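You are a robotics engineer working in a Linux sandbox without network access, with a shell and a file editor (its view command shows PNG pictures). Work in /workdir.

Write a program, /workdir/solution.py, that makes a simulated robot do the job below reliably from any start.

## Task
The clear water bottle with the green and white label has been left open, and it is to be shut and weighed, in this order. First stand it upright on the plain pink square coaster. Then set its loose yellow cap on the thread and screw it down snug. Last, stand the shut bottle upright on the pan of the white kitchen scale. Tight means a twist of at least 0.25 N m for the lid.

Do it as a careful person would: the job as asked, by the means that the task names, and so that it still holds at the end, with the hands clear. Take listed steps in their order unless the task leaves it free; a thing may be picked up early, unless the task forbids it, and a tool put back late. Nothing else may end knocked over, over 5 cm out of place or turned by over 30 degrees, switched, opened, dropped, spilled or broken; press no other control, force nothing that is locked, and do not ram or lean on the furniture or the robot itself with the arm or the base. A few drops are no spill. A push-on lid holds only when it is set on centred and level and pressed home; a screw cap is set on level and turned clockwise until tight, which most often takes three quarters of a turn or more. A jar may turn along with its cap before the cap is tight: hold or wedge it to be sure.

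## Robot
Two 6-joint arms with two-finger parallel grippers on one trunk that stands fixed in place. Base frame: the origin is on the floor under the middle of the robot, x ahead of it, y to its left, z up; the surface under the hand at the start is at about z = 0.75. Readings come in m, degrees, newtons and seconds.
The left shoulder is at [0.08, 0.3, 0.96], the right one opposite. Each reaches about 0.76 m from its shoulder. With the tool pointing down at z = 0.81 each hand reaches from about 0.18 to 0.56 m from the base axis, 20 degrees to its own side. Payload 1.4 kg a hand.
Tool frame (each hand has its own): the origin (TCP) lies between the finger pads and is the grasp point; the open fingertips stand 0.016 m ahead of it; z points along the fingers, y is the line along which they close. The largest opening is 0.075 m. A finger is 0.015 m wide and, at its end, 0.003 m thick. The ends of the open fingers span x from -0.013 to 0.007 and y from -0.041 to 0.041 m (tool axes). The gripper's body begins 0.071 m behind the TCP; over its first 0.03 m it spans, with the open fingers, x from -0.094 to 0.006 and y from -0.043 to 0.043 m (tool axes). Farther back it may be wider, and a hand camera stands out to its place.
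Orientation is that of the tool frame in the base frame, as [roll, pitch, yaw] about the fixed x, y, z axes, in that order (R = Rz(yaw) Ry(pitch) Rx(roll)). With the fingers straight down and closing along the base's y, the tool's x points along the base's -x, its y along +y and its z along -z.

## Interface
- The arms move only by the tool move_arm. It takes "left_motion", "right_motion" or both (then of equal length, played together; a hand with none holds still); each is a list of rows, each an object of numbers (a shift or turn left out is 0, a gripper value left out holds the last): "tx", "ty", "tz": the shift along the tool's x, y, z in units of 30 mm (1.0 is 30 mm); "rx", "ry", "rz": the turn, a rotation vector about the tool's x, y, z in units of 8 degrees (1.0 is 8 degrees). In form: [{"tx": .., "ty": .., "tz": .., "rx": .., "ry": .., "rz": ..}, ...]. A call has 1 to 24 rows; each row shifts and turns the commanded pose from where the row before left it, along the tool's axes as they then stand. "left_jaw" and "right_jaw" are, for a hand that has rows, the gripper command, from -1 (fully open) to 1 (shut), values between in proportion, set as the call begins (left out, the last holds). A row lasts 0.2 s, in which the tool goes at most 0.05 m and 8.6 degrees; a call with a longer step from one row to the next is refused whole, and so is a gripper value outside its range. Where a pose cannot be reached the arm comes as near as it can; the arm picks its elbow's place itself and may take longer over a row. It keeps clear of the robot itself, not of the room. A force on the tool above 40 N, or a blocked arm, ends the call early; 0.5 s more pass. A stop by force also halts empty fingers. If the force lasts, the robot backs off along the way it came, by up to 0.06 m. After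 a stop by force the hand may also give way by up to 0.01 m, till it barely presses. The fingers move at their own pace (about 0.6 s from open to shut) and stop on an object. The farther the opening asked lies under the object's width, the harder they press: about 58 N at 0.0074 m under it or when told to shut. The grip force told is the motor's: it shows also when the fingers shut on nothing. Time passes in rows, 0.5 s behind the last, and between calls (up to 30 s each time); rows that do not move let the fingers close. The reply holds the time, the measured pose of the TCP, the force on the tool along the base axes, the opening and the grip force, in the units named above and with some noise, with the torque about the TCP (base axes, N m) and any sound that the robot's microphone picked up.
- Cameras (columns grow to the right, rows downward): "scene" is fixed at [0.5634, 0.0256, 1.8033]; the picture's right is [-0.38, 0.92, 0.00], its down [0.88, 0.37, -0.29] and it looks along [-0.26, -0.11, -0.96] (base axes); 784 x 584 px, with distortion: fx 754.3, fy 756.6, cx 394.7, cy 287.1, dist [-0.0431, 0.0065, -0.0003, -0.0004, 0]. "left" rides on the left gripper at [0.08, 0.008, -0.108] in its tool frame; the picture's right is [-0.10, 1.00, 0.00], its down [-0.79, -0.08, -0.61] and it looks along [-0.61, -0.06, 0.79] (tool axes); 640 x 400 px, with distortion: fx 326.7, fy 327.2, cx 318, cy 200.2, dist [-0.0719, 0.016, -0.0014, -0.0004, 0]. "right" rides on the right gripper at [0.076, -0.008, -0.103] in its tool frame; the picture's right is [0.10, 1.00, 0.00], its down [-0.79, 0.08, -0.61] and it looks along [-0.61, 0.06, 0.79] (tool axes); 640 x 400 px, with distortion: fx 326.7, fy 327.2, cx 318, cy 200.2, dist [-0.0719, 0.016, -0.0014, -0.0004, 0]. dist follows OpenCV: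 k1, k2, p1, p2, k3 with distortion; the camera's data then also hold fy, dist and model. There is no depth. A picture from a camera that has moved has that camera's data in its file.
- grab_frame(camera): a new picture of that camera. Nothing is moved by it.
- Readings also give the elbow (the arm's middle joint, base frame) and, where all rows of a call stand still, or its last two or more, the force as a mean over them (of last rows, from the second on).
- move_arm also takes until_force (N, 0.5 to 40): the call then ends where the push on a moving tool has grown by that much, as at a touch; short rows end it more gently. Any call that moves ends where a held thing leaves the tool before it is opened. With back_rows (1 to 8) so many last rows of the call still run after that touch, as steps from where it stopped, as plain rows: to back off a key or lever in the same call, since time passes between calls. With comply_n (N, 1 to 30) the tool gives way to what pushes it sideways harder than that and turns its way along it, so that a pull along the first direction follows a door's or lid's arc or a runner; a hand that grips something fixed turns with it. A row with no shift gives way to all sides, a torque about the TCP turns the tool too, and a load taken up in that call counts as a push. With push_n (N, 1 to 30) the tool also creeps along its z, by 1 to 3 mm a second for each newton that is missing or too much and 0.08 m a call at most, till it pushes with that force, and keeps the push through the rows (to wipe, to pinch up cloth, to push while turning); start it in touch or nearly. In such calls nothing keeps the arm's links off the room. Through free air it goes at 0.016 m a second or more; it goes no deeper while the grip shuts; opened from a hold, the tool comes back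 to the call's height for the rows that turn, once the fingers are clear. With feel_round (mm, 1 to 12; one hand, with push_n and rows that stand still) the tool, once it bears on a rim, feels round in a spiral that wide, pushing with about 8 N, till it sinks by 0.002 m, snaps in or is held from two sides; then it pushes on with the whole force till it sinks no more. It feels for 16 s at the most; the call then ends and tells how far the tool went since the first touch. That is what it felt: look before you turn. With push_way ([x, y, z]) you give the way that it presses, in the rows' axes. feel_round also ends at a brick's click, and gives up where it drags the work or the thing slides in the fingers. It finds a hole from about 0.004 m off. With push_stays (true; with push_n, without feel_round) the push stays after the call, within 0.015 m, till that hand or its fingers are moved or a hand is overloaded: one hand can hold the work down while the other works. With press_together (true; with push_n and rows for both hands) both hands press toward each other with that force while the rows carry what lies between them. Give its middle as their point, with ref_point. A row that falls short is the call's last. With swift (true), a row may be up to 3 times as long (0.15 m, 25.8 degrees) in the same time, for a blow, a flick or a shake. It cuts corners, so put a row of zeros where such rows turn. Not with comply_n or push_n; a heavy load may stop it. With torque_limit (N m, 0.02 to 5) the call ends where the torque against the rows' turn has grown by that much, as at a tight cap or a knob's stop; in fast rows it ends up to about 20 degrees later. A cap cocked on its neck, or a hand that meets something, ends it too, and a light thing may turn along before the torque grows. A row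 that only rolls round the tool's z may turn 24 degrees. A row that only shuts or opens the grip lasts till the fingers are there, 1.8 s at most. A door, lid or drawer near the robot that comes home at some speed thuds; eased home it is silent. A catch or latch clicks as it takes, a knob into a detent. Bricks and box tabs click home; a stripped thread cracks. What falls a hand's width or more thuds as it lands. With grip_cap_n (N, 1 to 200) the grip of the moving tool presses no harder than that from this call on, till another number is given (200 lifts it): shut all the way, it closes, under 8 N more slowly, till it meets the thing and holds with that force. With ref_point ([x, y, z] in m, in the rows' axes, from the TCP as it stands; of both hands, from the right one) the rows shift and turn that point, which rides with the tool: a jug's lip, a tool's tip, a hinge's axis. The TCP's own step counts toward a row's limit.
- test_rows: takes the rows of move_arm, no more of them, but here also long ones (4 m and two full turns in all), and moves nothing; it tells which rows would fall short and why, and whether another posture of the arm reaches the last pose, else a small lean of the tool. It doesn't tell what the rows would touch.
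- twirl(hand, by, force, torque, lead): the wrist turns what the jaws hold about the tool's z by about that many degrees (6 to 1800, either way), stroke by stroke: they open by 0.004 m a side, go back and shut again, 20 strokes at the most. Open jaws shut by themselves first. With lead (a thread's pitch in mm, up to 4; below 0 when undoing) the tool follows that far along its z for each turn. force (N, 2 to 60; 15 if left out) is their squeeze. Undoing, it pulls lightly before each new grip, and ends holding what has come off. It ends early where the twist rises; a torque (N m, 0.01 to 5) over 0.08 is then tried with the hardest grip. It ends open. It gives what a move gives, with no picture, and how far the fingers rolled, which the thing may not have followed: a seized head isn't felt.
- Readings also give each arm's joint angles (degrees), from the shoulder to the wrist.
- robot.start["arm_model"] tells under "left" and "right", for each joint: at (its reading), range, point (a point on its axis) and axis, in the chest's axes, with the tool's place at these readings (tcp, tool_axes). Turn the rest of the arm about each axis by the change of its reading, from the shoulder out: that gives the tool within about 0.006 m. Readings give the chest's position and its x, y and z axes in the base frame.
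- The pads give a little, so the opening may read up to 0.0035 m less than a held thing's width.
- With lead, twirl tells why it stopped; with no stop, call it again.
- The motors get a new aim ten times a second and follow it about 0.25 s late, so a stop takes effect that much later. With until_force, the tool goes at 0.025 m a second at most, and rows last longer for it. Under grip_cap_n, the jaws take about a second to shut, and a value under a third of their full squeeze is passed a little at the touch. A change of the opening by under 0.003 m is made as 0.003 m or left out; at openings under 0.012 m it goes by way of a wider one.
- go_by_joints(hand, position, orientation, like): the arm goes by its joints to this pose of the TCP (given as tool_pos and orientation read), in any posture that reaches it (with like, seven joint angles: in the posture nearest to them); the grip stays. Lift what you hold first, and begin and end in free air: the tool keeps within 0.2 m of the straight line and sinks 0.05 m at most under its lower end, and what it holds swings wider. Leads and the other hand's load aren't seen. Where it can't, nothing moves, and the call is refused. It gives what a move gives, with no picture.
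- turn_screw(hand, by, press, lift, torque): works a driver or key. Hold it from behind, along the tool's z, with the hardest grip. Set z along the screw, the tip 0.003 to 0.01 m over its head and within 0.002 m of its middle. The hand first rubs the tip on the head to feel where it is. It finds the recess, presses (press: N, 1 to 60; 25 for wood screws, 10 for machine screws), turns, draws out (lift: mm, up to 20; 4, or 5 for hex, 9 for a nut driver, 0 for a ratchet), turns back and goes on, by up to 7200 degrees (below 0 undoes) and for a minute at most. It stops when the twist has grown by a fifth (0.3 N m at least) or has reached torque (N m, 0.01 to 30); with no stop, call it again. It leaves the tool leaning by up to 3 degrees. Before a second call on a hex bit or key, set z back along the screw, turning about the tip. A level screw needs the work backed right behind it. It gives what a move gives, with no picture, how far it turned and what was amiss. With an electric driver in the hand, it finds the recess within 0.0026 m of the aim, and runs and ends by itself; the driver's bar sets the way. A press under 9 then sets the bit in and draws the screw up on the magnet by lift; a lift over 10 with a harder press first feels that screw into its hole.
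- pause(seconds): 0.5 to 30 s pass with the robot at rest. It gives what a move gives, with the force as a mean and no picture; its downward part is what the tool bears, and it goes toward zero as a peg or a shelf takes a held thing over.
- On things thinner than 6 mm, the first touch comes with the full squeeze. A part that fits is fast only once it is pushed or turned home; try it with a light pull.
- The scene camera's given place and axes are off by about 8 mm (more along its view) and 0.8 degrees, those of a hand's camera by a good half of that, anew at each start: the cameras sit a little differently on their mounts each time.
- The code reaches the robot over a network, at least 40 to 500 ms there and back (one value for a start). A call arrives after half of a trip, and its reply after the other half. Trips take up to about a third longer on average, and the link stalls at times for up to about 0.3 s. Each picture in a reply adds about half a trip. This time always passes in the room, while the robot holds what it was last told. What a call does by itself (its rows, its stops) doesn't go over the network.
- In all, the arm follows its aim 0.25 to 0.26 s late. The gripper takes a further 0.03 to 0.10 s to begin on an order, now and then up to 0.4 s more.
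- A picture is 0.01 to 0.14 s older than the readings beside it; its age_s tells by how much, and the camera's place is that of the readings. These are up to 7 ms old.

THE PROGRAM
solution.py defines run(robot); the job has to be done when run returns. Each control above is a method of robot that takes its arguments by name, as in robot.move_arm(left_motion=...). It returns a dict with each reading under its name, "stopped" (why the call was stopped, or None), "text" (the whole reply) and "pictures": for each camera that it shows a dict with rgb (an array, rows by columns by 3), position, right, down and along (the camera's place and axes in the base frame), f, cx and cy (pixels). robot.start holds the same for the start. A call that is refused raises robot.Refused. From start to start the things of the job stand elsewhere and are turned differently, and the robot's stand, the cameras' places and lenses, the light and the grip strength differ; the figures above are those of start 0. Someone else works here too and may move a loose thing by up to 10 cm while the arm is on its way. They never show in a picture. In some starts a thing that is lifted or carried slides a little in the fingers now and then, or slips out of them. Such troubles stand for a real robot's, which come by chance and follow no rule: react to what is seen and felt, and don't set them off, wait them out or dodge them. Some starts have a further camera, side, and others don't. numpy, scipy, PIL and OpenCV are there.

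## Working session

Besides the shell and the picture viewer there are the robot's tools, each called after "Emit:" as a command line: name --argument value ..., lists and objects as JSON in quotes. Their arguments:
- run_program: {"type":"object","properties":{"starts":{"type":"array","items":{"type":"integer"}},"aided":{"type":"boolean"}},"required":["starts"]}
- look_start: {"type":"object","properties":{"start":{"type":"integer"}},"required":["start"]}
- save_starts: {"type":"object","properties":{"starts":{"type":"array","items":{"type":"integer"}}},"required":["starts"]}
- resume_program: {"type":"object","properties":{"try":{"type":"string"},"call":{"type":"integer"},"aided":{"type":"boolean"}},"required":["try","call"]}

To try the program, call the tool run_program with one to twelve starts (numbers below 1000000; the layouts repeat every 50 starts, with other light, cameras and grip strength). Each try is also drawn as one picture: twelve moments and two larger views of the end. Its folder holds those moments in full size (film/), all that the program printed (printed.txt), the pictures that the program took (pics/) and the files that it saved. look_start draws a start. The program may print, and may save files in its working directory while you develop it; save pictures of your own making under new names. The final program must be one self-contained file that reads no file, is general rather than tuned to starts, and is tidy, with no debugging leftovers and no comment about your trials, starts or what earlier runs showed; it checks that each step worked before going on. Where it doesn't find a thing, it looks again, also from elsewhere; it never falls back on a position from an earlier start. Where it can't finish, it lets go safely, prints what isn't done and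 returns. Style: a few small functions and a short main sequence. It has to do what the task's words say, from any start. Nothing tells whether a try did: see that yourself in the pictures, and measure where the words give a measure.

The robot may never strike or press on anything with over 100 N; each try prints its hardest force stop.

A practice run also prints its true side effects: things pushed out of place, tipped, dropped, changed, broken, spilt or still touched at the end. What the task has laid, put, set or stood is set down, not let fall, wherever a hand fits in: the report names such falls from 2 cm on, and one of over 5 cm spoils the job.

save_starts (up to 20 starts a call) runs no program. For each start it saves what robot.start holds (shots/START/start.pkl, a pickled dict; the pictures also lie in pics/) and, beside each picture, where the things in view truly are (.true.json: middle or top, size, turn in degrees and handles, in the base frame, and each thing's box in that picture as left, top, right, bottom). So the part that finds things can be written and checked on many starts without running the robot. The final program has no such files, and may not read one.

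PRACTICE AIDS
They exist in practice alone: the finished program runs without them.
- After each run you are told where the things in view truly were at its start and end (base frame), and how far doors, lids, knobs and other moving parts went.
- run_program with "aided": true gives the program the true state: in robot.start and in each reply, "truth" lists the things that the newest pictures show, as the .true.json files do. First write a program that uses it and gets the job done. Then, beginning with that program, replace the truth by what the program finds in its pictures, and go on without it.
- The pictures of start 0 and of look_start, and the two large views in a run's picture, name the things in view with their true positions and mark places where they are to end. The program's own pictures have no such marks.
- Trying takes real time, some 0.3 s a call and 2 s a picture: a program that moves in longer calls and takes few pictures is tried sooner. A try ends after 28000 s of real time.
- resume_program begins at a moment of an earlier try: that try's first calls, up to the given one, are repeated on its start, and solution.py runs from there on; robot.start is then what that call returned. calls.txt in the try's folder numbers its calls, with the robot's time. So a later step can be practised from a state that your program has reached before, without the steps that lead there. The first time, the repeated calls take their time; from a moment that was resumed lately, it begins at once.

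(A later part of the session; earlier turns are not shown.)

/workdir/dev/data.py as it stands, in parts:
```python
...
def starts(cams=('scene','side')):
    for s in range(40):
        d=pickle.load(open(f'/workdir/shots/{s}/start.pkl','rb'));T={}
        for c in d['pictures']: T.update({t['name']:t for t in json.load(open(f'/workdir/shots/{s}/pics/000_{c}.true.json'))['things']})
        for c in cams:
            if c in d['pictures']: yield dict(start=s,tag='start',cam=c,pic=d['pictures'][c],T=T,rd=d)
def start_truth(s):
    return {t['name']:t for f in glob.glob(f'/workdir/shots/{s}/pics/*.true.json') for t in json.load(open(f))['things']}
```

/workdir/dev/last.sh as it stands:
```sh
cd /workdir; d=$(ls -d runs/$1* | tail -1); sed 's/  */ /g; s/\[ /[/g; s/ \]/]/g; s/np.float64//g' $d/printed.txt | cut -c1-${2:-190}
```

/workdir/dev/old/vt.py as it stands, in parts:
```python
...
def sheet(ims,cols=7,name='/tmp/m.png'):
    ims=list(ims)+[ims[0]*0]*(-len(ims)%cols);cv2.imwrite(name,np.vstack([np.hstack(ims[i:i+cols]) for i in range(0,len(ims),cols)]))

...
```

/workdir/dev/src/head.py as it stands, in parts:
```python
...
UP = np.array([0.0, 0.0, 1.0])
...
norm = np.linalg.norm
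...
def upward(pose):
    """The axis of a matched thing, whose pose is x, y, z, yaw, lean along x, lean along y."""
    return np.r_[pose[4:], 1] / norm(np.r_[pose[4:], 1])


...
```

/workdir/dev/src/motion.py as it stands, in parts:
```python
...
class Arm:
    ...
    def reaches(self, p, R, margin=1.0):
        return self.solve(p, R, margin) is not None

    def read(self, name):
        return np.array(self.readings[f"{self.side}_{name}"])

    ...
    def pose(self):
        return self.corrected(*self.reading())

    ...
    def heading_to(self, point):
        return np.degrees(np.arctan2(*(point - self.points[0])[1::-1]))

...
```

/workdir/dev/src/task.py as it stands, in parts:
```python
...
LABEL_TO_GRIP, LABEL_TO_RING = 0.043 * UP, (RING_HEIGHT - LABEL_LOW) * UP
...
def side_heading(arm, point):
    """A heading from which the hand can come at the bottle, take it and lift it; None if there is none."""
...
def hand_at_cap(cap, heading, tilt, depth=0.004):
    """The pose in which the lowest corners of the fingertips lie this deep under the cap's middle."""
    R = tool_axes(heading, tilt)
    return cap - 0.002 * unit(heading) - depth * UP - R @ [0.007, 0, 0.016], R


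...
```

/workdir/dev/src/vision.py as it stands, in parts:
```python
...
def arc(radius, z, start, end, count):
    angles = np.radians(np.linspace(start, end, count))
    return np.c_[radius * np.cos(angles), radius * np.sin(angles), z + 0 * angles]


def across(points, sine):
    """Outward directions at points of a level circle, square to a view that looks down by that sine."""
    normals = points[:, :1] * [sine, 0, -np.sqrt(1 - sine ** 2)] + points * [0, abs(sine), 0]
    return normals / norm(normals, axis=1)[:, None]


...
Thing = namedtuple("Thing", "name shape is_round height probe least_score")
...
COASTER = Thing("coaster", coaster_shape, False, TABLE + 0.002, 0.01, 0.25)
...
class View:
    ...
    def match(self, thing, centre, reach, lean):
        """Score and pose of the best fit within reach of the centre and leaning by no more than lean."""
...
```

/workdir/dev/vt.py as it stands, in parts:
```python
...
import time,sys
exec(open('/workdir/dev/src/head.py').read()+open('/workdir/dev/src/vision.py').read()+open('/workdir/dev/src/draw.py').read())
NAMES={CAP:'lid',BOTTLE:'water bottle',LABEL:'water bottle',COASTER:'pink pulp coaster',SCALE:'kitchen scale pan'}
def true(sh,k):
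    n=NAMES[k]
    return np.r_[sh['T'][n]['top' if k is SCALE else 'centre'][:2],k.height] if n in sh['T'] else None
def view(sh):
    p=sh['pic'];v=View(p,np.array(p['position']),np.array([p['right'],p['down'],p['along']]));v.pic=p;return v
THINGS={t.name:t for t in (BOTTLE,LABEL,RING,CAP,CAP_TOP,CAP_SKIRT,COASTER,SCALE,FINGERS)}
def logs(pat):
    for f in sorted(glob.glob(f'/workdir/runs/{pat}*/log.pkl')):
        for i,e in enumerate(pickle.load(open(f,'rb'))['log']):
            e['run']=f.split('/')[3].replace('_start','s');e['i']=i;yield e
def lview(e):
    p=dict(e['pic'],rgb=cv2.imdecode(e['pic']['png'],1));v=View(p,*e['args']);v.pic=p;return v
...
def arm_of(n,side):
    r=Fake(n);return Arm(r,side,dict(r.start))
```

```bash
cd /workdir; python3 dev/rep.py 021; for s in 22 27 2; do echo "--- $s"; bash dev/last.sh 021_start$s 150 | head -0; d=runs/021_start$s; sed 's/  */ /g; s/\[ /[/g; s/ \]/]/g' $d/printed.txt | grep -v '^ *[lr] t' | grep -E '^ ?[0-9]+ |Trouble' | cut -c1-130; done
```

```text
== 021_start13
  @17 MISS [63.4 58.8 -0.] [31. 5.]
  @30 MISS [-53.8 44.9 -0.] [-56. 43.]
  @42 MISS [70.1 65.4 -0.] [23. 0.]
  @42 Trouble: the bottle is not in the middle of the coaster
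  @61 MISS [106.5 99.2 -0.] [6. 6.]
  @75 MISS [-19.8 10. -0.] [-11. 11.]
  @85 MISS [109.7 104.7 -0.] [12. -6.]
  @85 Trouble: the bottle is not in the middle of the coaster
  @85 Not done: stand the bottle on the coaster, screw the cap on, stand the bottle on the scale
  offsets 0 [] regrips 0
  tz 
  max tilt 3 lid 0 time 310.1
  low survey:coast=39 survey:bottl=18 stand_:coast=36 face_b:bottl=21 grasp_:bottl=32 grasp_:label=31 miss:bottl=25 miss:coast=25
== 021_start2
  @18 MISS [-21.5 -40.3 -0.] [-23. -47.]
  @30 MISS [47.7 82.7 -0.] [-12. -71.]
  @35  raise LinAlgError("SVD did not converge")
  @35 numpy.linalg.LinAlgError: SVD did not converge
  offsets 0 [] regrips 0
  tz 
  max tilt 5 lid 0 time 158.4
  low survey:bottl=36 grasp_:bottl=30 grasp_:label=41 miss:bottl=34 miss:coast=31
== 021_start22
  @16 MISS [-7.2 -17.1 -0.] [-11. -18.]
  @26 MISS [53.7 90.5 -0.] [2. -1.]
  @31  raise LinAlgError("SVD did not converge")
  @31 numpy.linalg.LinAlgError: SVD did not converge
  offsets 0 [] regrips 0
  tz 
  max tilt 1 lid 0 time 114.3
  low survey:bottl=34 stand_:coast=35 face_b:bottl=19 grasp_:bottl=39 miss:bottl=41 miss:coast=30
== 021_start27
  @19 MISS [36.5 98.7 -0.] [68. -46.]
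  @24 Trouble: the right arm was stopped: stopped in row 7 (right hand): the held thing left the tool; the commanded pose is now the measured one
  @39 MISS [39. 107.3 -0.] [49. -69.]
  @44  raise LinAlgError("SVD did not converge")
  @44 numpy.linalg.LinAlgError: SVD did not converge
  offsets 0 [] regrips 0
  tz 
  max tilt 1 lid 0 time 174.0
  low survey:bottl=31 stand_:coast=33 face_b:bottl=40 grasp_:bottl=38 miss:bottl=32 miss:coast=35
== 021_start32
  @15 MISS [-3.9 1. -0.] [-10. -3.]
  @15 PLAN 37.9 -16.2 50 60
  @22 Trouble: the cap is not where it was expected
  @23 PLAN 22.9 -30.1 50 55.0
  @32 Trouble: the cap is not where it was expected
  @32 Not done: screw the cap on, stand the bottle on the scale
  offsets 0 [] regrips 0
  tz 
  max tilt 2 lid 15 time 220.2
  low survey:bottl=40 grasp_:bottl=39 miss:bottl=35 shut_b:top=6 pick_c:cap=25 cap_to:cap=30
== 021_start4
  @9 Trouble: the right arm was stopped: stopped in row 7 (right hand): the held thing left the tool; the commanded pose is now the measured one
  @23 MISS [7.4 -3.4 -0.] [6. -3.]
  @23 PLAN 34.8 -15.2 50 55.0
  @30 Trouble: the cap is not where it was expected
  @30 Not done: screw the cap on, stand the bottle on the scale
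  offsets 0 [] regrips 0
  tz 
  max tilt 1 lid 0 time 173.3
  low survey:bottl=38 face_b:bottl=42 miss:bottl=35 miss:coast=38 shut_b:top=0 pick_c:cap=21
--- 22
 0 le find_lens fingertips 0.64 d[-0.6 -1.7 -4.9] lean[0. 0.] 
 1 ri find_lens fingertips 0.59 d[7.4 -1.3 0.9] lean[0. 0.] 
 2 sc survey coaster 0.68 d[-47.5 297.4 0.] lean[0. 0.] err[2.5 -4.6 1.] tilt 0
 3 ri survey bottle 0.34 d[55.8 140.3 17.5] lean[4.5 0.5] err[26.8 -1.7 18.] tilt 0
 4 ri stand_on coaster 0.66 d[14.8 46.7 40.] lean[-4.3 -8.] err[17.4 42.1 41.] tilt 0
 5 ri face_bottle bottle 0.19 d[-47. 0.9 -15.1] lean[4.5 -1.3] err[-20.3 -0.8 -14.6] tilt 0
 6 ri grasp_bottle bottle 0.41 d[-4.2 6.3 1.7] lean[0.1 -2.1] err[-8.7 1.6 2.2] tilt 0
 7 ri grasp_bottle label 0.67 d[-0.5 0.4 0.1] lean[-1.1 -0.6] err[-8.1 -0.3 0.6] tilt 0
 8 ri grasp_bottle label 0.66 d[-2.4 -0. -0.9] lean[-0.8 -0.6] err[-10.6 -0.4 -0.3] tilt 0
 9 ri label_in_hand label 0.67 d[-0.5 1. 8.5] lean[-1.6 -0.7] err[-8.6 1. -0.4] tilt 0
 10 ri label_in_hand label 0.67 d[-1.1 0.5 8.2] lean[-0.6 -0.5] err[-7.3 0.2 3.8] tilt 1
 11 ri label_in_hand label 0.63 d[-1.2 0.9 8.3] lean[-1.2 -1.3] err[-7.8 1.4 3.7] tilt 0
 12 ri label_in_hand label 0.67 d[-0.9 1.2 8.1] lean[-0.8 -1.5] err[-9.4 2. 6.3] tilt 0
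 13 le stand_on coaster 0.46 d[-27.2 -13.2 -18.4] lean[8. 3.9] err[-23.4 4.8 -17.4] tilt 0
 14 ri label_in_hand label 0.66 d[-0.8 1.5 8.] lean[-1.2 -1.8] err[-9.3 3.5 7.4] tilt 0
 15 ri miss bottle 0.41 d[13.5 -1.6 -2.7] lean[0.6 3.4] err[4.2 1. -2.2] tilt 0
 16 ri miss coaster 0.41 d[-13.1 -26.8 12.1] lean[2.7 1.4] err[0.5 -10.7 13.1] tilt 0
 17 ri face_bottle bottle 0.48 d[8.5 -4.3 3.6] lean[-1.7 0.3] err[-0.8 -1.8 4.1] tilt 0
 18 ri grasp_bottle bottle 0.40 d[-4.5 0.9 0.9] lean[1.2 -1.6] err[-9.9 -0.4 1.4] tilt 0
 19 ri grasp_bottle label 0.66 d[-3.9 4.2 0.5] lean[-0.8 -1.1] err[-11.7 2.3 1.] tilt 0
 20 ri grasp_bottle label 0.63 d[-1.7 -1.3 -0.8] lean[-0.2 -1.] err[-13.4 1. 0.2] tilt 0
 21 ri label_in_hand label 0.67 d[-1.4 0.6 6.8] lean[-0.4 -1.4] err[-13. 2. 1.3] tilt 0
 22 ri label_in_hand label 0.67 d[-1.7 0.2 6.4] lean[-0.1 -0.8] err[-11.1 1.9 5.3] tilt 1
 23 le stand_on coaster 0.35 d[-12. 25.5 3.8] lean[8. -2.3] err[-17.5 28.9 4.8] tilt 0
 24 ri label_in_hand label 0.66 d[-1.7 0.2 7.2] lean[-0.4 -0.8] err[-6.9 0.5 4.6] tilt 1
 25 ri miss bottle 0.42 d[10.8 -1.1 -6.1] lean[0.8 3.4] err[3.8 1.3 -5.6] tilt 0
 26 ri miss coaster 0.30 d[59.7 100.7 -9.9] lean[-2.9 2.5] err[58.2 97.3 -8.9] tilt 0
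 27 ri face_bottle bottle 0.49 d[2.8 -7.1 -1.2] lean[-0.6 0.8] err[-4.1 -4.7 -0.7] tilt 0
 28 ri grasp_bottle bottle 0.39 d[-2.7 2.5 1.7] lean[0.5 -1.5] err[-8.8 -0.3 2.2] tilt 0
 29 ri grasp_bottle label 0.66 d[-3.8 2.9 0.3] lean[-0.9 -1.1] err[-11.5 1.2 0.8] tilt 0
 30 ri grasp_bottle label 0.65 d[-2.2 -1.1 -0.9] lean[-0.1 -0.9] err[-13.7 0.1 -0.2] tilt 0
 31 ri label_in_hand label 0.65 d[-0.8 1.5 9.] lean[-0.6 -1.3] err[-12.9 2.1 0.8] tilt 0
--- 27
 0 le find_lens fingertips 0.63 d[7.3 -3.3 -9.7] lean[0. 0.] 
 1 ri find_lens fingertips 0.51 d[-2.5 -0.6 -0.5] lean[0. 0.] 
 2 sc survey coaster 0.68 d[-76.5 266.4 0.] lean[0. 0.] err[4.5 -8.6 1.] tilt 0
 3 ri survey bottle 0.31 d[150.7 67.4 -23.2] lean[6.5 0.1] err[5.7 13.4 -22.7] tilt 0
 4 ri stand_on coaster 0.63 d[-17.5 7.5 2.5] lean[2. -1.6] err[-13.1 -1.2 3.5] tilt 0
 5 ri face_bottle bottle 0.47 d[-1.8 -22. -4.5] lean[1. 0.9] err[3.9 -8.6 -4.] tilt 0
 6 ri grasp_bottle bottle 0.41 d[3.9 1.2 2.] lean[-0.3 0.3] err[9.5 -5.2 2.5] tilt 0
 7 ri grasp_bottle label 0.54 d[1.1 0.4 1.4] lean[-0.5 -0.2] err[9.7 -4.6 1.9] tilt 0
 8 ri grasp_bottle label 0.56 d[-0.9 0.1 1.1] lean[-1.1 -0.9] err[8.9 -4.6 3.] tilt 0
 9 ri label_in_hand label 0.57 d[-0.4 0.5 8.7] lean[-0.8 -0.6] err[9.4 -4.4 2.2] tilt 0
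 10 ri label_in_hand label 0.58 d[-0.2 1. 8.8] lean[-1.3 -0.7] err[10.5 -4.5 7.1] tilt 1
 11 ri label_in_hand label 0.58 d[-1. 0.2 8.3] lean[-0.6 -0.1] err[8.7 -0.3 6.5] tilt 1
 12 ri label_in_hand label 0.55 d[-1.1 0.2 8.8] lean[-0.8 -0.6] err[8.5 1.5 7.2] tilt 1
 13 ri label_in_hand label 0.55 d[-1.4 1.2 9.2] lean[-0.9 -1.3] err[6.7 3.7 8.8] tilt 1
 14 le stand_on coaster 0.33 d[-63.7 40.4 -2.2] lean[7.4 2.5] err[-65.4 31.2 -1.2] tilt 0
 15 ri label_in_hand label 0.55 d[-1. 0.4 8.8] lean[-0.9 -1.2] err[6.9 3.2 10.1] tilt 1
 16 ri label_in_hand label 0.55 d[-1. 0.4 8.5] lean[-0.8 -1.3] err[7. 3.7 9.7] tilt 1
 17 ri label_in_hand label 0.53 d[-0.8 1.2 9.4] lean[-0.9 -2.3] err[5.9 4.7 12.7] tilt 1
 18 ri miss bottle 0.36 d[-3. -4.3 -2.9] lean[2.4 3.4] err[1.9 -1.6 -0.4] tilt 0
 19 ri miss coaster 0.38 d[42.7 115.5 -14.8] lean[2. -2.8] err[-24.5 156.9 -13.8] tilt 0
 20 ri face_bottle bottle 0.41 d[-0. -4.9 3.1] lean[0.7 0.4] err[4.9 -2.1 5.6] tilt 0
 21 ri grasp_bottle bottle 0.40 d[1.4 4. 2.1] lean[0.3 0.6] err[7. -0.4 4.6] tilt 0
 22 ri grasp_bottle label 0.54 d[0.7 3.1 2.1] lean[-0.2 -1.1] err[7.4 2. 4.6] tilt 0
 23 ri grasp_bottle label 0.53 d[-1.6 0.4 1.] lean[-0.5 -1.1] err[5.9 2.4 5.7] tilt 0
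 24 ri label_in_hand label 0.54 d[-1.2 1.3 10.1] lean[-0.5 -1.7] err[5.6 2.9 5.4] tilt 0
Trouble: the right arm was stopped: stopped in row 7 (right hand): the held thing left the tool; the commanded pose is now the mea
 25 sc survey coaster 0.66 d[-76.4 266.3 0.] lean[0. 0.] err[4.6 -8.7 1.] tilt 0
 26 ri survey bottle 0.31 d[-247.8 350. -12.9] lean[2.7 6.8] err[-8.8 -21. -12.4] tilt 0
 27 ri stand_on coaster 0.61 d[-6.5 0.2 -4.7] lean[0. -0.3] err[-2. -8.5 -3.7] tilt 0
 28 ri face_bottle bottle 0.41 d[14.4 17.4 3.6] lean[0.1 1.1] err[5.6 -3.6 6.1] tilt 0
 29 ri grasp_bottle bottle 0.39 d[3.3 4.8 1.7] lean[0.5 0.7] err[7.2 -0.3 4.2] tilt 0
 30 ri grasp_bottle label 0.54 d[0.6 3.1 2.3] lean[-0.5 -1.1] err[7.8 2.1 4.8] tilt 0
 31 ri grasp_bottle label 0.54 d[-3. -0. 0.9] lean[-0.3 -1.1] err[4.8 2.1 5.7] tilt 0
 32 ri label_in_hand label 0.54 d[-0.8 1.6 11.1] lean[-0.4 -1.6] err[6.2 3.4 5.5] tilt 0
 33 ri label_in_hand label 0.53 d[-1. 1.3 10.7] lean[-0.3 -1.5] err[6.9 3.5 9.5] tilt 0
 34 le stand_on coaster 0.41 d[-20.1 29.3 14.2] lean[-8. 8.] err[-19.3 24. 15.2] tilt 0
 35 ri label_in_hand label 0.54 d[-1.1 0.6 10.] lean[-0.3 -0.7] err[9.5 0.2 6.] tilt 1
 36 ri label_in_hand label 0.53 d[-1.7 0.6 10.] lean[-0.1 -0.5] err[9.1 0.5 6.8] tilt 1
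 37 ri label_in_hand label 0.55 d[-1.7 -0.4 6.9] lean[-1.1 -3.3] err[6.2 2.7 8.3] tilt 1
 38 ri miss bottle 0.32 d[-6.3 -7.4 -7.] lean[1.3 3.4] err[0.9 -7.7 -5.5] tilt 1
 39 ri miss coaster 0.35 d[43.7 119.8 -10.2] lean[-0.3 -1.4] err[-7.4 173.5 -9.2] tilt 0
 40 ri face_bottle bottle 0.40 d[-1.8 -6.7 -1.1] lean[0.2 2.2] err[5.4 -6.9 0.4] tilt 1
 41 ri grasp_bottle bottle 0.38 d[2.8 7. 2.1] lean[0.2 0.2] err[6.8 1.4 3.6] tilt 1
 42 ri grasp_bottle label 0.53 d[-0.1 1. 2.5] lean[-0.8 -0.8] err[6.5 1.6 4.] tilt 1
 43 ri grasp_bottle label 0.52 d[-0.5 -0.9 0.8] lean[-0.8 -1.1] err[6.1 0.6 4.8] tilt 1
 44 ri label_in_hand label 0.53 d[-1.2 0.2 9.4] lean[-0.6 -1.3] err[4.9 2.4 5.2] tilt 1
--- 2
 0 le find_lens fingertips 0.66 d[6.8 -0.4 -1.1] lean[0. 0.] 
 1 ri find_lens fingertips 0.66 d[-4.2 -6.1 -7.2] lean[0. 0.] 
 2 sc survey coaster 0.68 d[-4.1 155.9 0.] lean[0. 0.] err[16.9 -3.1 1.] tilt 0
 3 ri survey bottle 0.36 d[102.2 0.9 -8.1] lean[3.9 2.6] err[1.2 14.9 -7.6] tilt 0
 4 ri stand_on coaster 0.66 d[-23.9 6.8 -0.4] lean[-1. 0.3] err[-7.1 3.7 0.6] tilt 0
 5 ri face_bottle bottle 0.52 d[0.2 -10.7 -0.2] lean[-0.4 0.6] err[1.4 4.1 0.3] tilt 0
 6 ri grasp_bottle bottle 0.41 d[3.3 -2.9 0.6] lean[-0.4 1.2] err[4. 3.1 1.1] tilt 0
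 7 ri grasp_bottle label 0.59 d[2. 0.8 1.5] lean[-1.1 -1.1] err[5.1 5.6 2.] tilt 0
 8 ri grasp_bottle label 0.55 d[-1.4 -1.2 0.1] lean[-1.1 -0.5] err[3.7 4.4 2.1] tilt 0
 9 ri label_in_hand label 0.58 d[-0.4 -0.1 9.6] lean[-2. -0.9] err[5.4 5.1 2.] tilt 0
 10 ri label_in_hand label 0.59 d[-0.4 -0.2 9.6] lean[-1.9 -0.5] err[6.2 5.2 5.9] tilt 1
 11 ri label_in_hand label 0.59 d[-1.1 -0.6 9.4] lean[-1.2 -0.9] err[3.9 7.5 5.6] tilt 1
 12 ri label_in_hand label 0.59 d[-0.6 -0.2 9.8] lean[-1.6 -2.2] err[1.7 8.9 5.2] tilt 1
 13 le stand_on coaster 0.50 d[3.1 13.3 -13.2] lean[-1.3 6.3] err[-8. 20.5 -12.2] tilt 0
 14 ri label_in_hand label 0.57 d[-0.5 0.2 10.] lean[-1.4 -2.7] err[1.3 9.4 5.3] tilt 0
 15 ri label_in_hand label 0.57 d[-0.2 -0.1 9.7] lean[-1.2 -2.6] err[1.5 9.3 5.4] tilt 0
 16 ri label_in_hand label 0.57 d[-0.4 0.1 10.2] lean[-1.4 -2.2] err[1. 8.8 6.7] tilt 0
 17 ri miss bottle 0.34 d[-6.8 3.5 -0.3] lean[3.4 3.4] err[-10.9 3.3 0.2] tilt 5
 18 ri miss coaster 0.46 d[-23.9 -43.3 5.3] lean[-2.8 -2.8] err[-11.9 6.8 6.3] tilt 0
 19 ri face_bottle bottle 0.43 d[-0.6 8.2 0.2] lean[2.5 2.5] err[-4.6 8. 0.7] tilt 5
 20 ri grasp_bottle bottle 0.30 d[2.1 0.5 2.9] lean[1.4 3.4] err[-1.4 7.4 3.4] tilt 5
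 21 ri grasp_bottle label 0.55 d[1.8 0.4 1.4] lean[0.5 1.1] err[-1.4 7.8 1.9] tilt 5
 22 ri grasp_bottle label 0.41 d[1.8 -3.1 0.2] lean[1. 1.1] err[0.4 4.7 2.2] tilt 5
 23 ri label_in_hand label 0.51 d[-0.5 -0.6 9.8] lean[0.9 1.5] err[0.2 5.3 2.7] tilt 5
 24 ri label_in_hand label 0.49 d[-0.8 -0.7 9.5] lean[1.4 1.9] err[0.9 4.6 5.] tilt 5
 25 le stand_on coaster 0.48 d[15.9 41.4 5.9] lean[-1.5 5.5] err[13.4 47.9 6.9] tilt 0
 26 ri label_in_hand label 0.50 d[-0.8 -1. 9.8] lean[1.3 2.2] err[1.4 4.9 4.7] tilt 5
 27 ri label_in_hand label 0.50 d[-0.5 -0.5 10.1] lean[1. 1.2] err[2.2 4.8 4.7] tilt 5
 28 ri label_in_hand label 0.49 d[0.3 0.3 10.7] lean[0.4 0.5] err[-0.3 7.6 5.2] tilt 4
 29 ri miss bottle 0.35 d[-9.5 -4.1 -5.4] lean[3.4 2.7] err[-8.8 3.5 -3.9] tilt 2
 30 ri miss coaster 0.31 d[44.7 78.3 4.6] lean[-2.9 -2.8] err[44.6 147.9 5.6] tilt 0
 31 ri face_bottle bottle 0.46 d[-8.5 -8.3 -3.5] lean[3.9 3.7] err[-7.8 -0.8 -2.] tilt 2
 32 ri grasp_bottle bottle 0.34 d[5.2 5.4 1.8] lean[0.7 2.] err[1.2 4.5 3.3] tilt 2
 33 ri grasp_bottle label 0.58 d[2.2 1.2 2.1] lean[-0.5 -0.3] err[2.3 5.7 3.6] tilt 2
 34 ri grasp_bottle label 0.51 d[0.5 0. 0.8] lean[-1. -1.1] err[2.8 5.7 4.4] tilt 2
 35 ri label_in_hand label 0.57 d[-0.9 -1.2 6.8] lean[0. 0.5] err[2.4 4.3 3.4] tilt 2
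```

```bash
cd /workdir; cat > dev/pick.py <<'E'
"""pick.py run:i,j,k ... : pictures of log entries (half size) with the fit drawn"""
import sys;sys.path.insert(0,'/workdir/dev')
from vt import *
def full(e,pose=None,z=.66):
    v=lview(e);thing=THINGS[e['thing']];pose=e['pose'] if pose is None else pose;p=v.pic
    K=np.array([[p['f'],0,p['cx']],[0,p['fy'],p['cy']],[0,0,1]]);im=cv2.undistort(p['rgb'],K,np.array(p['dist'],float))[...,::-1].copy()
    ray=pose[:3]-v.position;yaw=pose[3] if not thing.is_round else np.arctan2(-ray[1],-ray[0])
    up=upward(pose);side=np.cross(up,[np.cos(yaw),np.sin(yaw),0]);F=v.project@np.c_[np.cross(side,up),side,up,ray]
    for g in thing.shape(2*norm(ray)/v.focal,-ray[2]/norm(ray)):
        y=np.c_[g[1],np.ones(len(g[1]))]@F.T
        for q in y[:,:2]/y[:,2:]:
            if np.abs(q).max()<1e4: cv2.circle(im,tuple(int(x) for x in q.round()),2,(255,0,0),-1)
    im=im[::-1,::-1].copy() if im.shape[0]==400 else cv2.resize(im,(640,400))
    im=cv2.resize(im,None,fx=z,fy=z,interpolation=cv2.INTER_AREA);cv2.putText(im,f"{e['run']} {e['i']} {e['cam'][:1]} {e['score']:.2f}",(4,14),0,.5,(0,255,0),2);return im
if __name__=='__main__':
    ims=[]
    for a in sys.argv[1:]:
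        r,ii=a.split(':');L=list(logs(r.replace('s','_start')+'/..' if 0 else r.replace('s','_start')));L=[e for e in L if e['run']==r]
        ims+=[full(L[int(i)]) for i in ii.split(',')]
    sheet(ims,3)
E
python3 dev/pick.py 021s22:4,5,13,23,26 021s27:14,19,34 021s2:13,25,30 021s13:3,17,42,85 021s32:21,22 021s4:30
```

```text
(no output)
```

View /tmp/m.png

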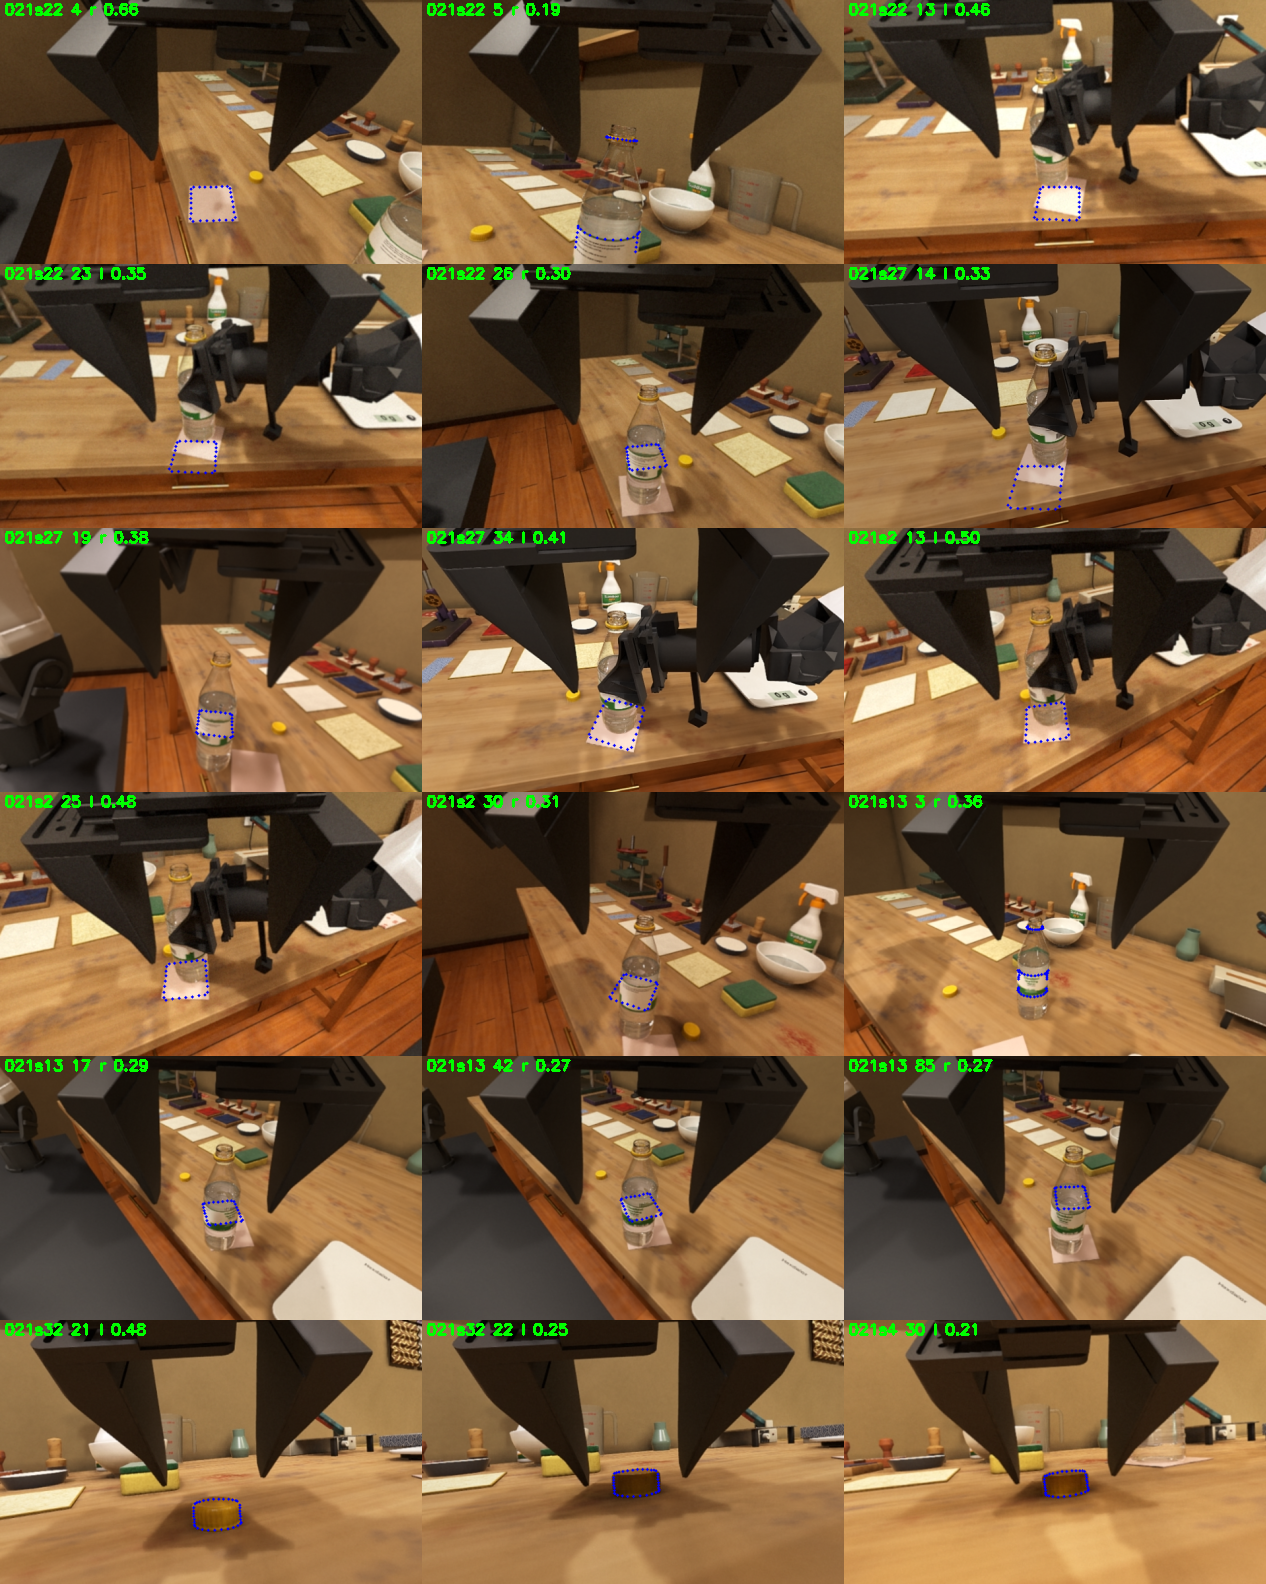

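```bash
cd /workdir/dev; cat data.py | head -50; cat > e24.py <<'E'
from vt import *
ims=[];
for sh in starts():
    if sh['cam']!='scene': continue
    v=view(sh);T=sh['T'];H,W=sh['pic']['rgb'].shape[:2]
    pr=lambda X:(lambda y:y[:2]/y[2])(v.project@(np.array(X)-v.position))
    mg=lambda X:int(min(pr(X)[0],W-pr(X)[0],pr(X)[1],H-pr(X)[1]))
    c=T.get('pink pulp coaster');s=T.get('kitchen scale pan');b=T.get('water bottle')
    print(sh['start'],v.position.round(2),W,int(v.focal),mg(np.r_[c['centre'][:2],.975]) if c else None,mg(np.r_[s['top'][:2],1.]) if s else None,mg(np.r_[b['centre'][:2],.95]) if b else None)
    if b:
        u=pr(np.r_[b['centre'][:2],.93]);p=sh['pic'];K=np.array([[p['f'],0,p['cx']],[0,p['fy'],p['cy']],[0,0,1]]);im=cv2.undistort(p['rgb'],K,np.array(p['dist'],float))[...,::-1]
        M=np.array([[1.6,0,75-1.6*u[0]],[0,1.6,75-1.6*u[1]]]);o=cv2.warpAffine(im,M,(150,150));cv2.putText(o,str(sh['start']),(2,12),0,.4,(255,255,255),1);ims.append(o)
sheet(ims,8)
E
python3 e24.py
```

```text
import pickle,glob,numpy as np,cv2,re,json
np.set_printoptions(precision=1,suppress=True,linewidth=220)
def shots(tags=None,pat='01[12]'):
    for f in sorted(glob.glob(f'/workdir/runs/{pat}_*/data.pkl')):
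        s=int(re.search(r'start(\d+)',f).group(1))
        for sh in pickle.load(open(f,'rb'))['shots']:
            if tags is None or sh['tag'] in tags:
                sh['pic']['rgb']=cv2.imdecode(sh['pic']['png'],1);sh['start']=s
                sh['T']=dict(start_truth(s),**{t['name']:t for t in sh['rd']['truth']})
                yield sh
def starts(cams=('scene','side')):
    for s in range(40):
        d=pickle.load(open(f'/workdir/shots/{s}/start.pkl','rb'));T={}
        for c in d['pictures']: T.update({t['name']:t for t in json.load(open(f'/workdir/shots/{s}/pics/000_{c}.true.json'))['things']})
        for c in cams:
            if c in d['pictures']: yield dict(start=s,tag='start',cam=c,pic=d['pictures'][c],T=T,rd=d)
def start_truth(s):
    return {t['name']:t for f in glob.glob(f'/workdir/shots/{s}/pics/*.true.json') for t in json.load(open(f))['things']}
0 [0.6 0.  1.8] 784 754 202 212 124
1 [0.  0.  1.5] 784 379 219 193 154
2 [ 0.7 -0.1  1.8] 784 750 185 190 114
3 [0.  0.  1.5] 784 418 268 257 241
4 [ 0.5 -0.1  1.8] 784 754 161 194 155
5 [ 0.6 -0.1  1.8] 784 715 279 144 193
6 [ 0.  -0.   1.5] 784 430 249 235 198
7 [ 0.7 -0.1  1.8] 784 556 239 238 111
8 [ 0.7 -0.2  1.7] 784 673 223 182 278
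9 [0.6 0.1 1.8] 784 669 229 202 103
10 [ 0.5 -0.1  1.8] 784 754 219 179 184
11 [ 0.6 -0.1  2.1] 784 754 282 242 152
12 [ 0.1 -0.1  1.7] 784 754 201 239 251
13 [ 0.  -0.   1.5] 784 360 210 139 167
14 [0.6 0.1 1.8] 784 754 264 206 108
15 [ 0.  -0.   1.5] 784 428 289 267 220
16 [ 0.  -0.   1.5] 784 414 227 260 284
17 [ 0.  -0.   1.5] 784 404 242 274 267
18 [0.7 0.  1.8] 784 675 244 228 102
19 [0.  0.  1.5] 784 373 231 191 217
20 [0.  0.  1.5] 784 341 213 189 159
21 [0.4 0.1 1.8] 784 712 95 231 191
22 [0.6 0.  1.8] 784 714 176 141 138
23 [ 0.7 -0.   1.8] 784 754 226 209 123
24 [ 0.  -0.   1.5] 784 329 243 162 175
25 [0.3 0.2 1.8] 784 724 194 129 245
26 [ 0.  -0.   1.5] 784 384 212 165 222
27 [ 0.7 -0.4  1.6] 784 640 144 224 211
28 [ 0.6 -0.1  2.2] 784 754 246 273 180
29 [ 0.  -0.   1.5] 784 382 282 276 279
30 [ 0.  -0.   1.5] 784 392 209 183 244
31 [ 0.5 -0.1  1.8] 784 754 154 165 206
32 [ 0.6 -0.3  1.8] 784 629 287 130 192
33 [ 0.6 -0.   1.8] 784 754 248 214 120
34 [0.  0.  1.5] 784 355 215 158 160
35 [ 0.6 -0.1  2.2] 784 754 286 265 173
36 [0.7 0.1 1.8] 784 645 238 237 100
37 [0.5 0.2 2.1] 784 754 250 270 233
38 [0.5 0.  1.8] 784 754 103 212 214
39 [0.6 0.1 2.1] 784 754 206 270 252
```

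View /tmp/m.png

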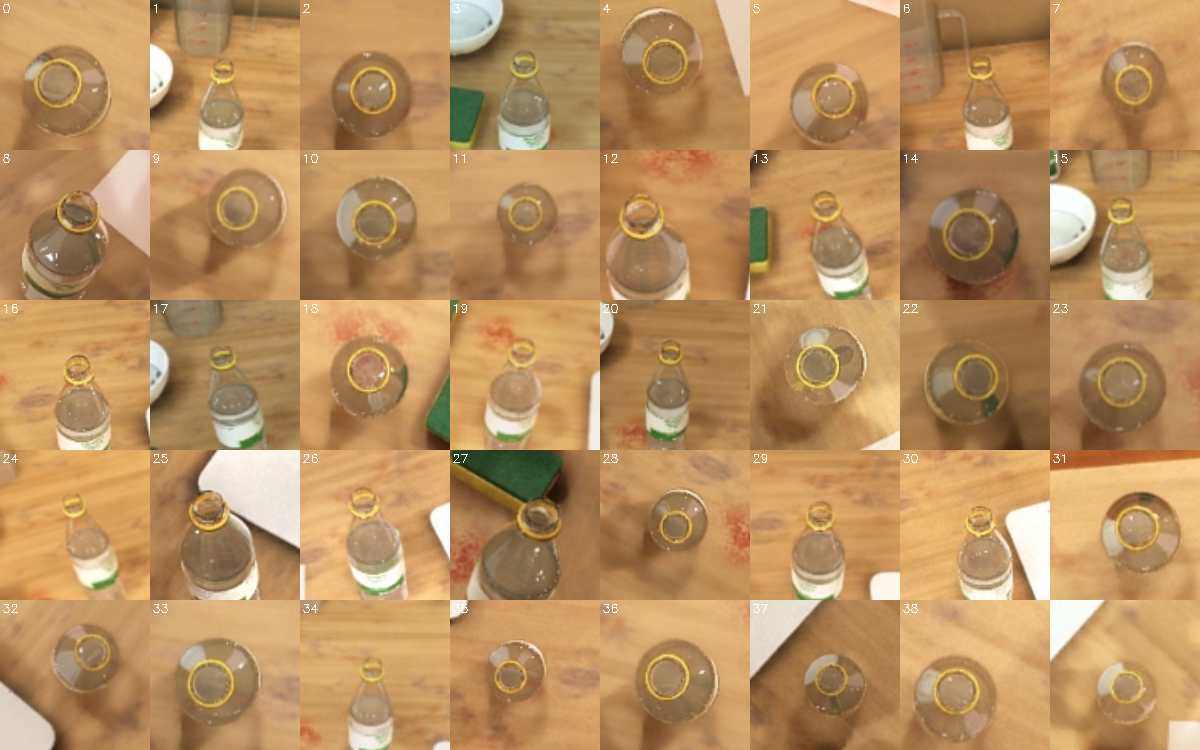

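```bash
cd /workdir/dev; cat > e25.py <<'E'
from vt import *
from multiprocessing import Pool
def mouth_shape(width,sine):
    band=arc(0.015,0,0,345,24);out=across(band,sine)
    near=arc(0.015,0,-60,60,8)
    return [("yellow",band,band+(width+0.0015)*out),("yellow",band,band*[0.3,0.3,0])]
def mouth2(width,sine):
    groups=[]
    for a in (-45,45,135,225):
        band=arc(0.015,0,a,a+75,6);groups.append(("yellow",band,band+(width+0.0015)*across(band,sine)))
    band=arc(0.015,0,0,330,12)
    return groups+[("yellow",band,band*[0.3,0.3,0])]
A=[Thing('m',mouth_shape,True,.951,.003,.2),Thing('m',mouth2,True,.951,.003,.2)]
def f(sh):
    v=view(sh);T=sh['T'];b=np.r_[T['water bottle']['centre'][:2],.951];o=f"{sh['start']} {sh['cam']}"
    for M in A:
        s,p=v.match(M,b,[.04,.04,0],0);s2,p2=v.match(M,np.r_[.52,0,.951],[.3,.4,0],0)
        o+=f" | {s:.2f} all {s2:.2f} {'' if norm(p2[:3]-p[:3])<.005 else 'BAD'}"
        if M is A[0]:
            c=true(sh,COASTER);sc,pc=v.match(COASTER,c,[.04,.04,0],0);o+=f" rel{((p[:3]-b)-(pc[:3]-c))[:2]*1e3}"
    return o
with Pool(4) as P: print('\n'.join(P.map(f,[s for s in starts(('scene',)) if 'water bottle' in s['T']])))
E
nproc; time OMP_NUM_THREADS=1 python3 e25.py
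cat > e26.py <<'E'
from vt import *
exec(open('/workdir/dev/src/task.py').read())
for n in range(40):
    T=start_truth(n);L,R=arm_of(n,'left'),arm_of(n,'right');c=np.r_[T['pink pulp coaster']['centre'][:2],.8135];neck=c+LABEL_TO_RING;cap=np.array(T['lid']['centre'])
    sh=side_heading(R,c);o=[]
    for tilt in (20,25,30,35,40,45,50):
        hs=[h for h in L.heading_to(neck)+np.arange(-45,46,5) if h<sh-50 and all(L.reaches(*hand_at_cap(neck+r*UP,h,tilt),.7) for r in (.01,.05))]
        o.append(int(np.ptp(hs)) if hs else -1)
    print(n,'r %.2f'%norm((neck-L.points[0])[:2]),'side %.0f to %.0f'%(sh,L.heading_to(neck)),o)
E
python3 e26.py
```

```text
2
0 scene | 0.47 all 0.47  rel[-1.2 -0.9] | 0.45 all 0.45 
1 scene | 0.38 all 0.38  rel[-11.6   1.3] | 0.36 all 0.36 
2 scene | 0.48 all 0.48  rel[-5.7  2. ] | 0.47 all 0.47 
3 scene | 0.44 all 0.44  rel[-4.7  4. ] | 0.39 all 0.39 
4 scene | 0.48 all 0.48  rel[3.1 0.1] | 0.46 all 0.46 
5 scene | 0.43 all 0.43  rel[-1.8 -1.5] | 0.42 all 0.42 
6 scene | 0.42 all 0.42  rel[-6.7  2.3] | 0.41 all 0.41 
7 scene | 0.46 all 0.46  rel[0.6 2.5] | 0.45 all 0.45 
8 scene | 0.38 all 0.38  rel[ 1.9 -5.8] | 0.30 all 0.30 
9 scene | 0.45 all 0.45  rel[2.3 3.2] | 0.43 all 0.43 
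10 scene | 0.47 all 0.47  rel[ 1.2 -0.2] | 0.45 all 0.45 
11 scene | 0.39 all 0.39  rel[ 2.5 -2.2] | 0.37 all 0.37 
12 scene | 0.44 all 0.44  rel[ 0.3 -2.1] | 0.38 all 0.38 
13 scene | 0.42 all 0.42  rel[-1.9  2.9] | 0.38 all 0.38 
14 scene | 0.52 all 0.52  rel[0.2 0.4] | 0.51 all 0.51 
15 scene | 0.43 all 0.43  rel[ 1.2 -0.2] | 0.40 all 0.40 
16 scene | 0.39 all 0.39  rel[-9.6  3.9] | 0.36 all 0.36 
17 scene | 0.44 all 0.44  rel[-3.2 -2.8] | 0.40 all 0.40 
18 scene | 0.52 all 0.52  rel[-2.  -1.9] | 0.49 all 0.49 
19 scene | 0.37 all 0.37  rel[-2.7  3.4] | 0.34 all 0.34 
20 scene | 0.42 all 0.42  rel[ 1.9 -2.9] | 0.39 all 0.39 
21 scene | 0.49 all 0.49  rel[-0.   0.9] | 0.46 all 0.46 
22 scene | 0.43 all 0.43  rel[ 7.1 10.9] | 0.36 all 0.36 
23 scene | 0.45 all 0.45  rel[ 2.9 -3.2] | 0.43 all 0.43 
24 scene | 0.40 all 0.40  rel[-0.1  1.2] | 0.37 all 0.37 
25 scene | 0.43 all 0.43  rel[-1.   0.1] | 0.41 all 0.41 
26 scene | 0.44 all 0.44  rel[-4.6 -4.5] | 0.40 all 0.40 
27 scene | 0.40 all 0.40  rel[2.1 5. ] | 0.37 all 0.37 
28 scene | 0.40 all 0.40  rel[ 0.3 -1. ] | 0.37 all 0.37 
29 scene | 0.38 all 0.38  rel[-4.1 -3.1] | 0.35 all 0.35 
30 scene | 0.40 all 0.40  rel[-0.8  4.2] | 0.36 all 0.36 
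31 scene | 0.48 all 0.48  rel[ 0.3 -1.4] | 0.47 all 0.47 
32 scene | 0.38 all 0.38  rel[-2.6 -0.9] | 0.36 all 0.36 
33 scene | 0.50 all 0.50  rel[-1.9  4.8] | 0.48 all 0.48 
34 scene | 0.38 all 0.38  rel[-6.4  5.9] | 0.36 all 0.36 
35 scene | 0.40 all 0.40  rel[-2.2  3.3] | 0.38 all 0.38 
36 scene | 0.47 all 0.47  rel[ 2.3 -2. ] | 0.45 all 0.45 
37 scene | 0.38 all 0.38  rel[1.3 0.1] | 0.37 all 0.37 
38 scene | 0.46 all 0.46  rel[-3.5  1.4] | 0.44 all 0.44 
39 scene | 0.37 all 0.37  rel[-1.2 -0.6] | 0.32 all 0.32 
0 r 0.39 side 49 to -33 [75, 75, 75, 75, 75, 75, 75]
1 r 0.48 side 41 to -29 [20, 65, 65, 65, 65, 65, 65]
2 r 0.40 side 50 to -20 [65, 65, 65, 65, 65, 65, 65]
3 r 0.36 side 54 to -24 [70, 70, 70, 70, 70, 70, 70]
4 r 0.57 side 35 to -26 [-1, -1, -1, -1, 40, 50, 55]
5 r 0.47 side 42 to -31 [50, 65, 65, 65, 65, 65, 65]
6 r 0.44 side 46 to -23 [60, 60, 60, 60, 60, 60, 60]
7 r 0.43 side 46 to -32 [70, 70, 70, 70, 70, 70, 70]
8 r 0.43 side 50 to -15 [55, 55, 55, 55, 55, 55, 55]
9 r 0.35 side 55 to -21 [70, 70, 70, 70, 70, 70, 70]
10 r 0.49 side 42 to -24 [-1, 50, 60, 60, 60, 60, 60]
11 r 0.41 side 67 to -43 [90, 90, 90, 90, 90, 90, 90]
12 r 0.40 side 54 to -9 [55, 55, 55, 55, 55, 55, 55]
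13 r 0.45 side 76 to -52 [80, 90, 90, 90, 90, 90, 90]
14 r 0.46 side 43 to -30 [54, 65, 65, 65, 65, 65, 65]
15 r 0.46 side 45 to -23 [50, 60, 60, 60, 60, 60, 60]
16 r 0.34 side 56 to -21 [70, 70, 70, 70, 70, 70, 70]
17 r 0.47 side 44 to -22 [45, 60, 60, 60, 60, 60, 60]
18 r 0.40 side 49 to -28 [70, 70, 70, 70, 70, 70, 70]
19 r 0.32 side 59 to -18 [70, 70, 70, 70, 70, 70, 70]
20 r 0.46 side 42 to -34 [60, 70, 70, 70, 70, 70, 70]
21 r 0.39 side 55 to -7 [55, 55, 55, 55, 55, 55, 55]
22 r 0.35 side 60 to 0 [50, 50, 50, 50, 50, 50, 50]
23 r 0.48 side 44 to -21 [-1, 50, 55, 55, 55, 55, 55]
24 r 0.44 side 44 to -32 [70, 70, 70, 70, 70, 70, 70]
25 r 0.52 side 41 to -20 [-1, -1, 45, 55, 55, 55, 55]
26 r 0.51 side 38 to -30 [-1, -1, 50, 60, 60, 60, 60]
27 r 0.32 side 61 to -4 [60, 60, 60, 60, 60, 60, 60]
28 r 0.55 side 33 to -35 [-1, -1, -1, 44, 54, 59, 59]
29 r 0.46 side 46 to -18 [50, 55, 55, 55, 55, 55, 55]
30 r 0.53 side 38 to -24 [-1, -1, 20, 45, 55, 55, 55]
31 r 0.49 side 40 to -29 [-1, 50, 60, 60, 60, 60, 60]
32 r 0.60 side 36 to -47 [-1, -1, -1, -1, -1, 40, 65]
33 r 0.47 side 41 to -35 [55, 70, 70, 70, 70, 70, 70]
34 r 0.40 side 52 to -16 [60, 60, 60, 60, 60, 60, 60]
35 r 0.52 side 33 to -42 [-1, -1, 55, 70, 70, 70, 70]
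36 r 0.43 side 47 to -22 [60, 60, 60, 60, 60, 60, 60]
37 r 0.29 side 61 to -21 [75, 75, 75, 75, 75, 75, 75]
38 r 0.48 side 44 to -18 [-1, 50, 55, 55, 55, 55, 55]
39 r 0.46 side 48 to -13 [50, 55, 55, 55, 55, 55, 55]
real	0m15.550s
user	0m29.557s
sys	0m0.786s
```

```bash
cd /workdir; bash dev/last.sh 021_start32 170 | sed -n '/^ 23 /,$p' | head -30; python3 dev/pick.py 021s32:29,30,31,32 021s4:28,29; bash dev/last.sh 021_start4 200 | sed -n '/^ 9 /,/^ 12 /p'
```

```text
 23 ri survey bottle 0.40 d[-70.4 -72.1 -6.9] lean[3.5 0.9] err[-1.4 16.9 -8.4] tilt 0
PLAN 22.95450103840362 -30.18072137671092 50 55.0
 24 le shut_bottle bottle 0.43 d[-2.3 -30.4 -1.6] lean[-2.2 3.] err[-3.6 -13.5 -1.1] tilt 0
 25 le shut_bottle cap on the bottle 0.15 d[8. -7.6 -4.] lean[-1.2 -1.7] err[-42.7 -257.6 205.] tilt 0
 26 sc survey cap 0.61 d[68.1 121.1 -0.] lean[0. 0.] err[-1.9 22.1 0.4] tilt 0
 27 ri face_bottle bottle 0.53 d[-8.3 -5.5 -0.5] lean[-0.4 -0.4] err[-9.7 11.5 -0.] tilt 0
 28 le pick_cap cap 0.69 d[-4.2 -24. -4.6] lean[2.3 -1.8] err[-6. -2. -4.2] tilt 0
 l t172 lag [-0.7 -1.2 -0.8] [0.3 0.2 0.2] gap 57.0 tz -0.01 [('wat', 0.858, 0, -167.0), ('lid', 0.756, 0, -90.0)]
 29 le pick_cap cap 0.50 d[1.6 -3.5 -1.] lean[0.2 -1.3] err[-4.4 -5.5 -5.3] tilt 0
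 30 le pick_cap cap 0.36 d[2.4 -1.3 0.2] lean[-1.4 -1.6] err[-2. -6.8 -5.1] tilt 0
 l t183 lag [1.8 -1.1 2.] [0. -0.5 0.2] gap 30.6 tz 0.03 [('wat', 0.858, 0, -167.0), ('lid', 0.757, 0, -90.0)]
 31 le seat_cap neck 0.50 d[-3.4 9.9 3.2] lean[-0.6 1.] err[-5.1 -2.2 3.7] tilt 0
 32 le cap_to_ring cap 0.30 d[5.8 -3.7 -4.5] lean[2.9 -2.9] err[1.7 -8. -1.3] tilt 2
Trouble: the cap is not where it was expected
 l t206 lag [-1.9 -4. 2.1] [-0.1 -0.5 -0.3] gap 74.7 tz 0.05 [('wat', 0.858, 0, -167.0), ('lid', 0.756, 0, -94.0)]
 r t215 lag [-3.9 -2. 0.3] [0. -0. -0.4] gap 74.4 tz -0.03 [('wat', 0.858, 0, -167.0), ('lid', 0.756, 0, -94.0)]
Not done: screw the cap on, stand the bottle on the scale
 .
 9 ri label_in_hand label 0.63 d[0.1 -0.6 10.4] lean[-0.3 -0.4] err[10.7 3.3 1.5] tilt 0
 r t40 lag [-0.1 0.3 0.6] [0.1 -0.1 0.] gap 25.8 tz -0.02 [('wat', 0.857, 0, 10.0), ('lid', 0.756, 0, -90.0)]
Trouble: the right arm was stopped: stopped in row 7 (right hand): the held thing left the tool; the commanded pose is now the measured one
 l t41 lag [-0.5 -0.3 -0.9] [-0.3 0.4 -0.] gap 75.0 tz 0.05 [('wat', 0.857, 0, 10.0), ('lid', 0.756, 0, -90.0)]
 r t45 lag [4.8 2.6 23.3] [1.6 -3.3 -0.2] gap 24.7 tz 0.04 [('wat', 0.857, 1, 10.0), ('lid', 0.756, 0, -90.0)]
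 r t48 lag [0.1 0.4 -1.7] [-0.1 0.1 -0.1] gap 74.8 tz -0.01 [('wat', 0.856, 0, 10.0), ('lid', 0.756, 0, -90.0)]
 r t54 lag [1. 0.2 0.3] [-0.2 -0.4 -0.1] gap 74.8 tz 0.03 [('wat', 0.856, 0, 10.0), ('lid', 0.756, 0, -90.0)]
 10 sc survey coaster 0.69 d[95.9 45.1 0.] lean[0. 0.] err[-15.1 -6.9 1.] tilt 0
 11 ri survey bottle 0.38 d[26.7 2.9 -12.3] lean[5.6 2.2] err[4.7 6.9 -11.8] tilt 0
 12 ri stand_on coaster 0.66 d[14.8 11.4 -2.1] lean[-0.3 -0.6] err[-0.4 4.4 -1.1] tilt 0
```

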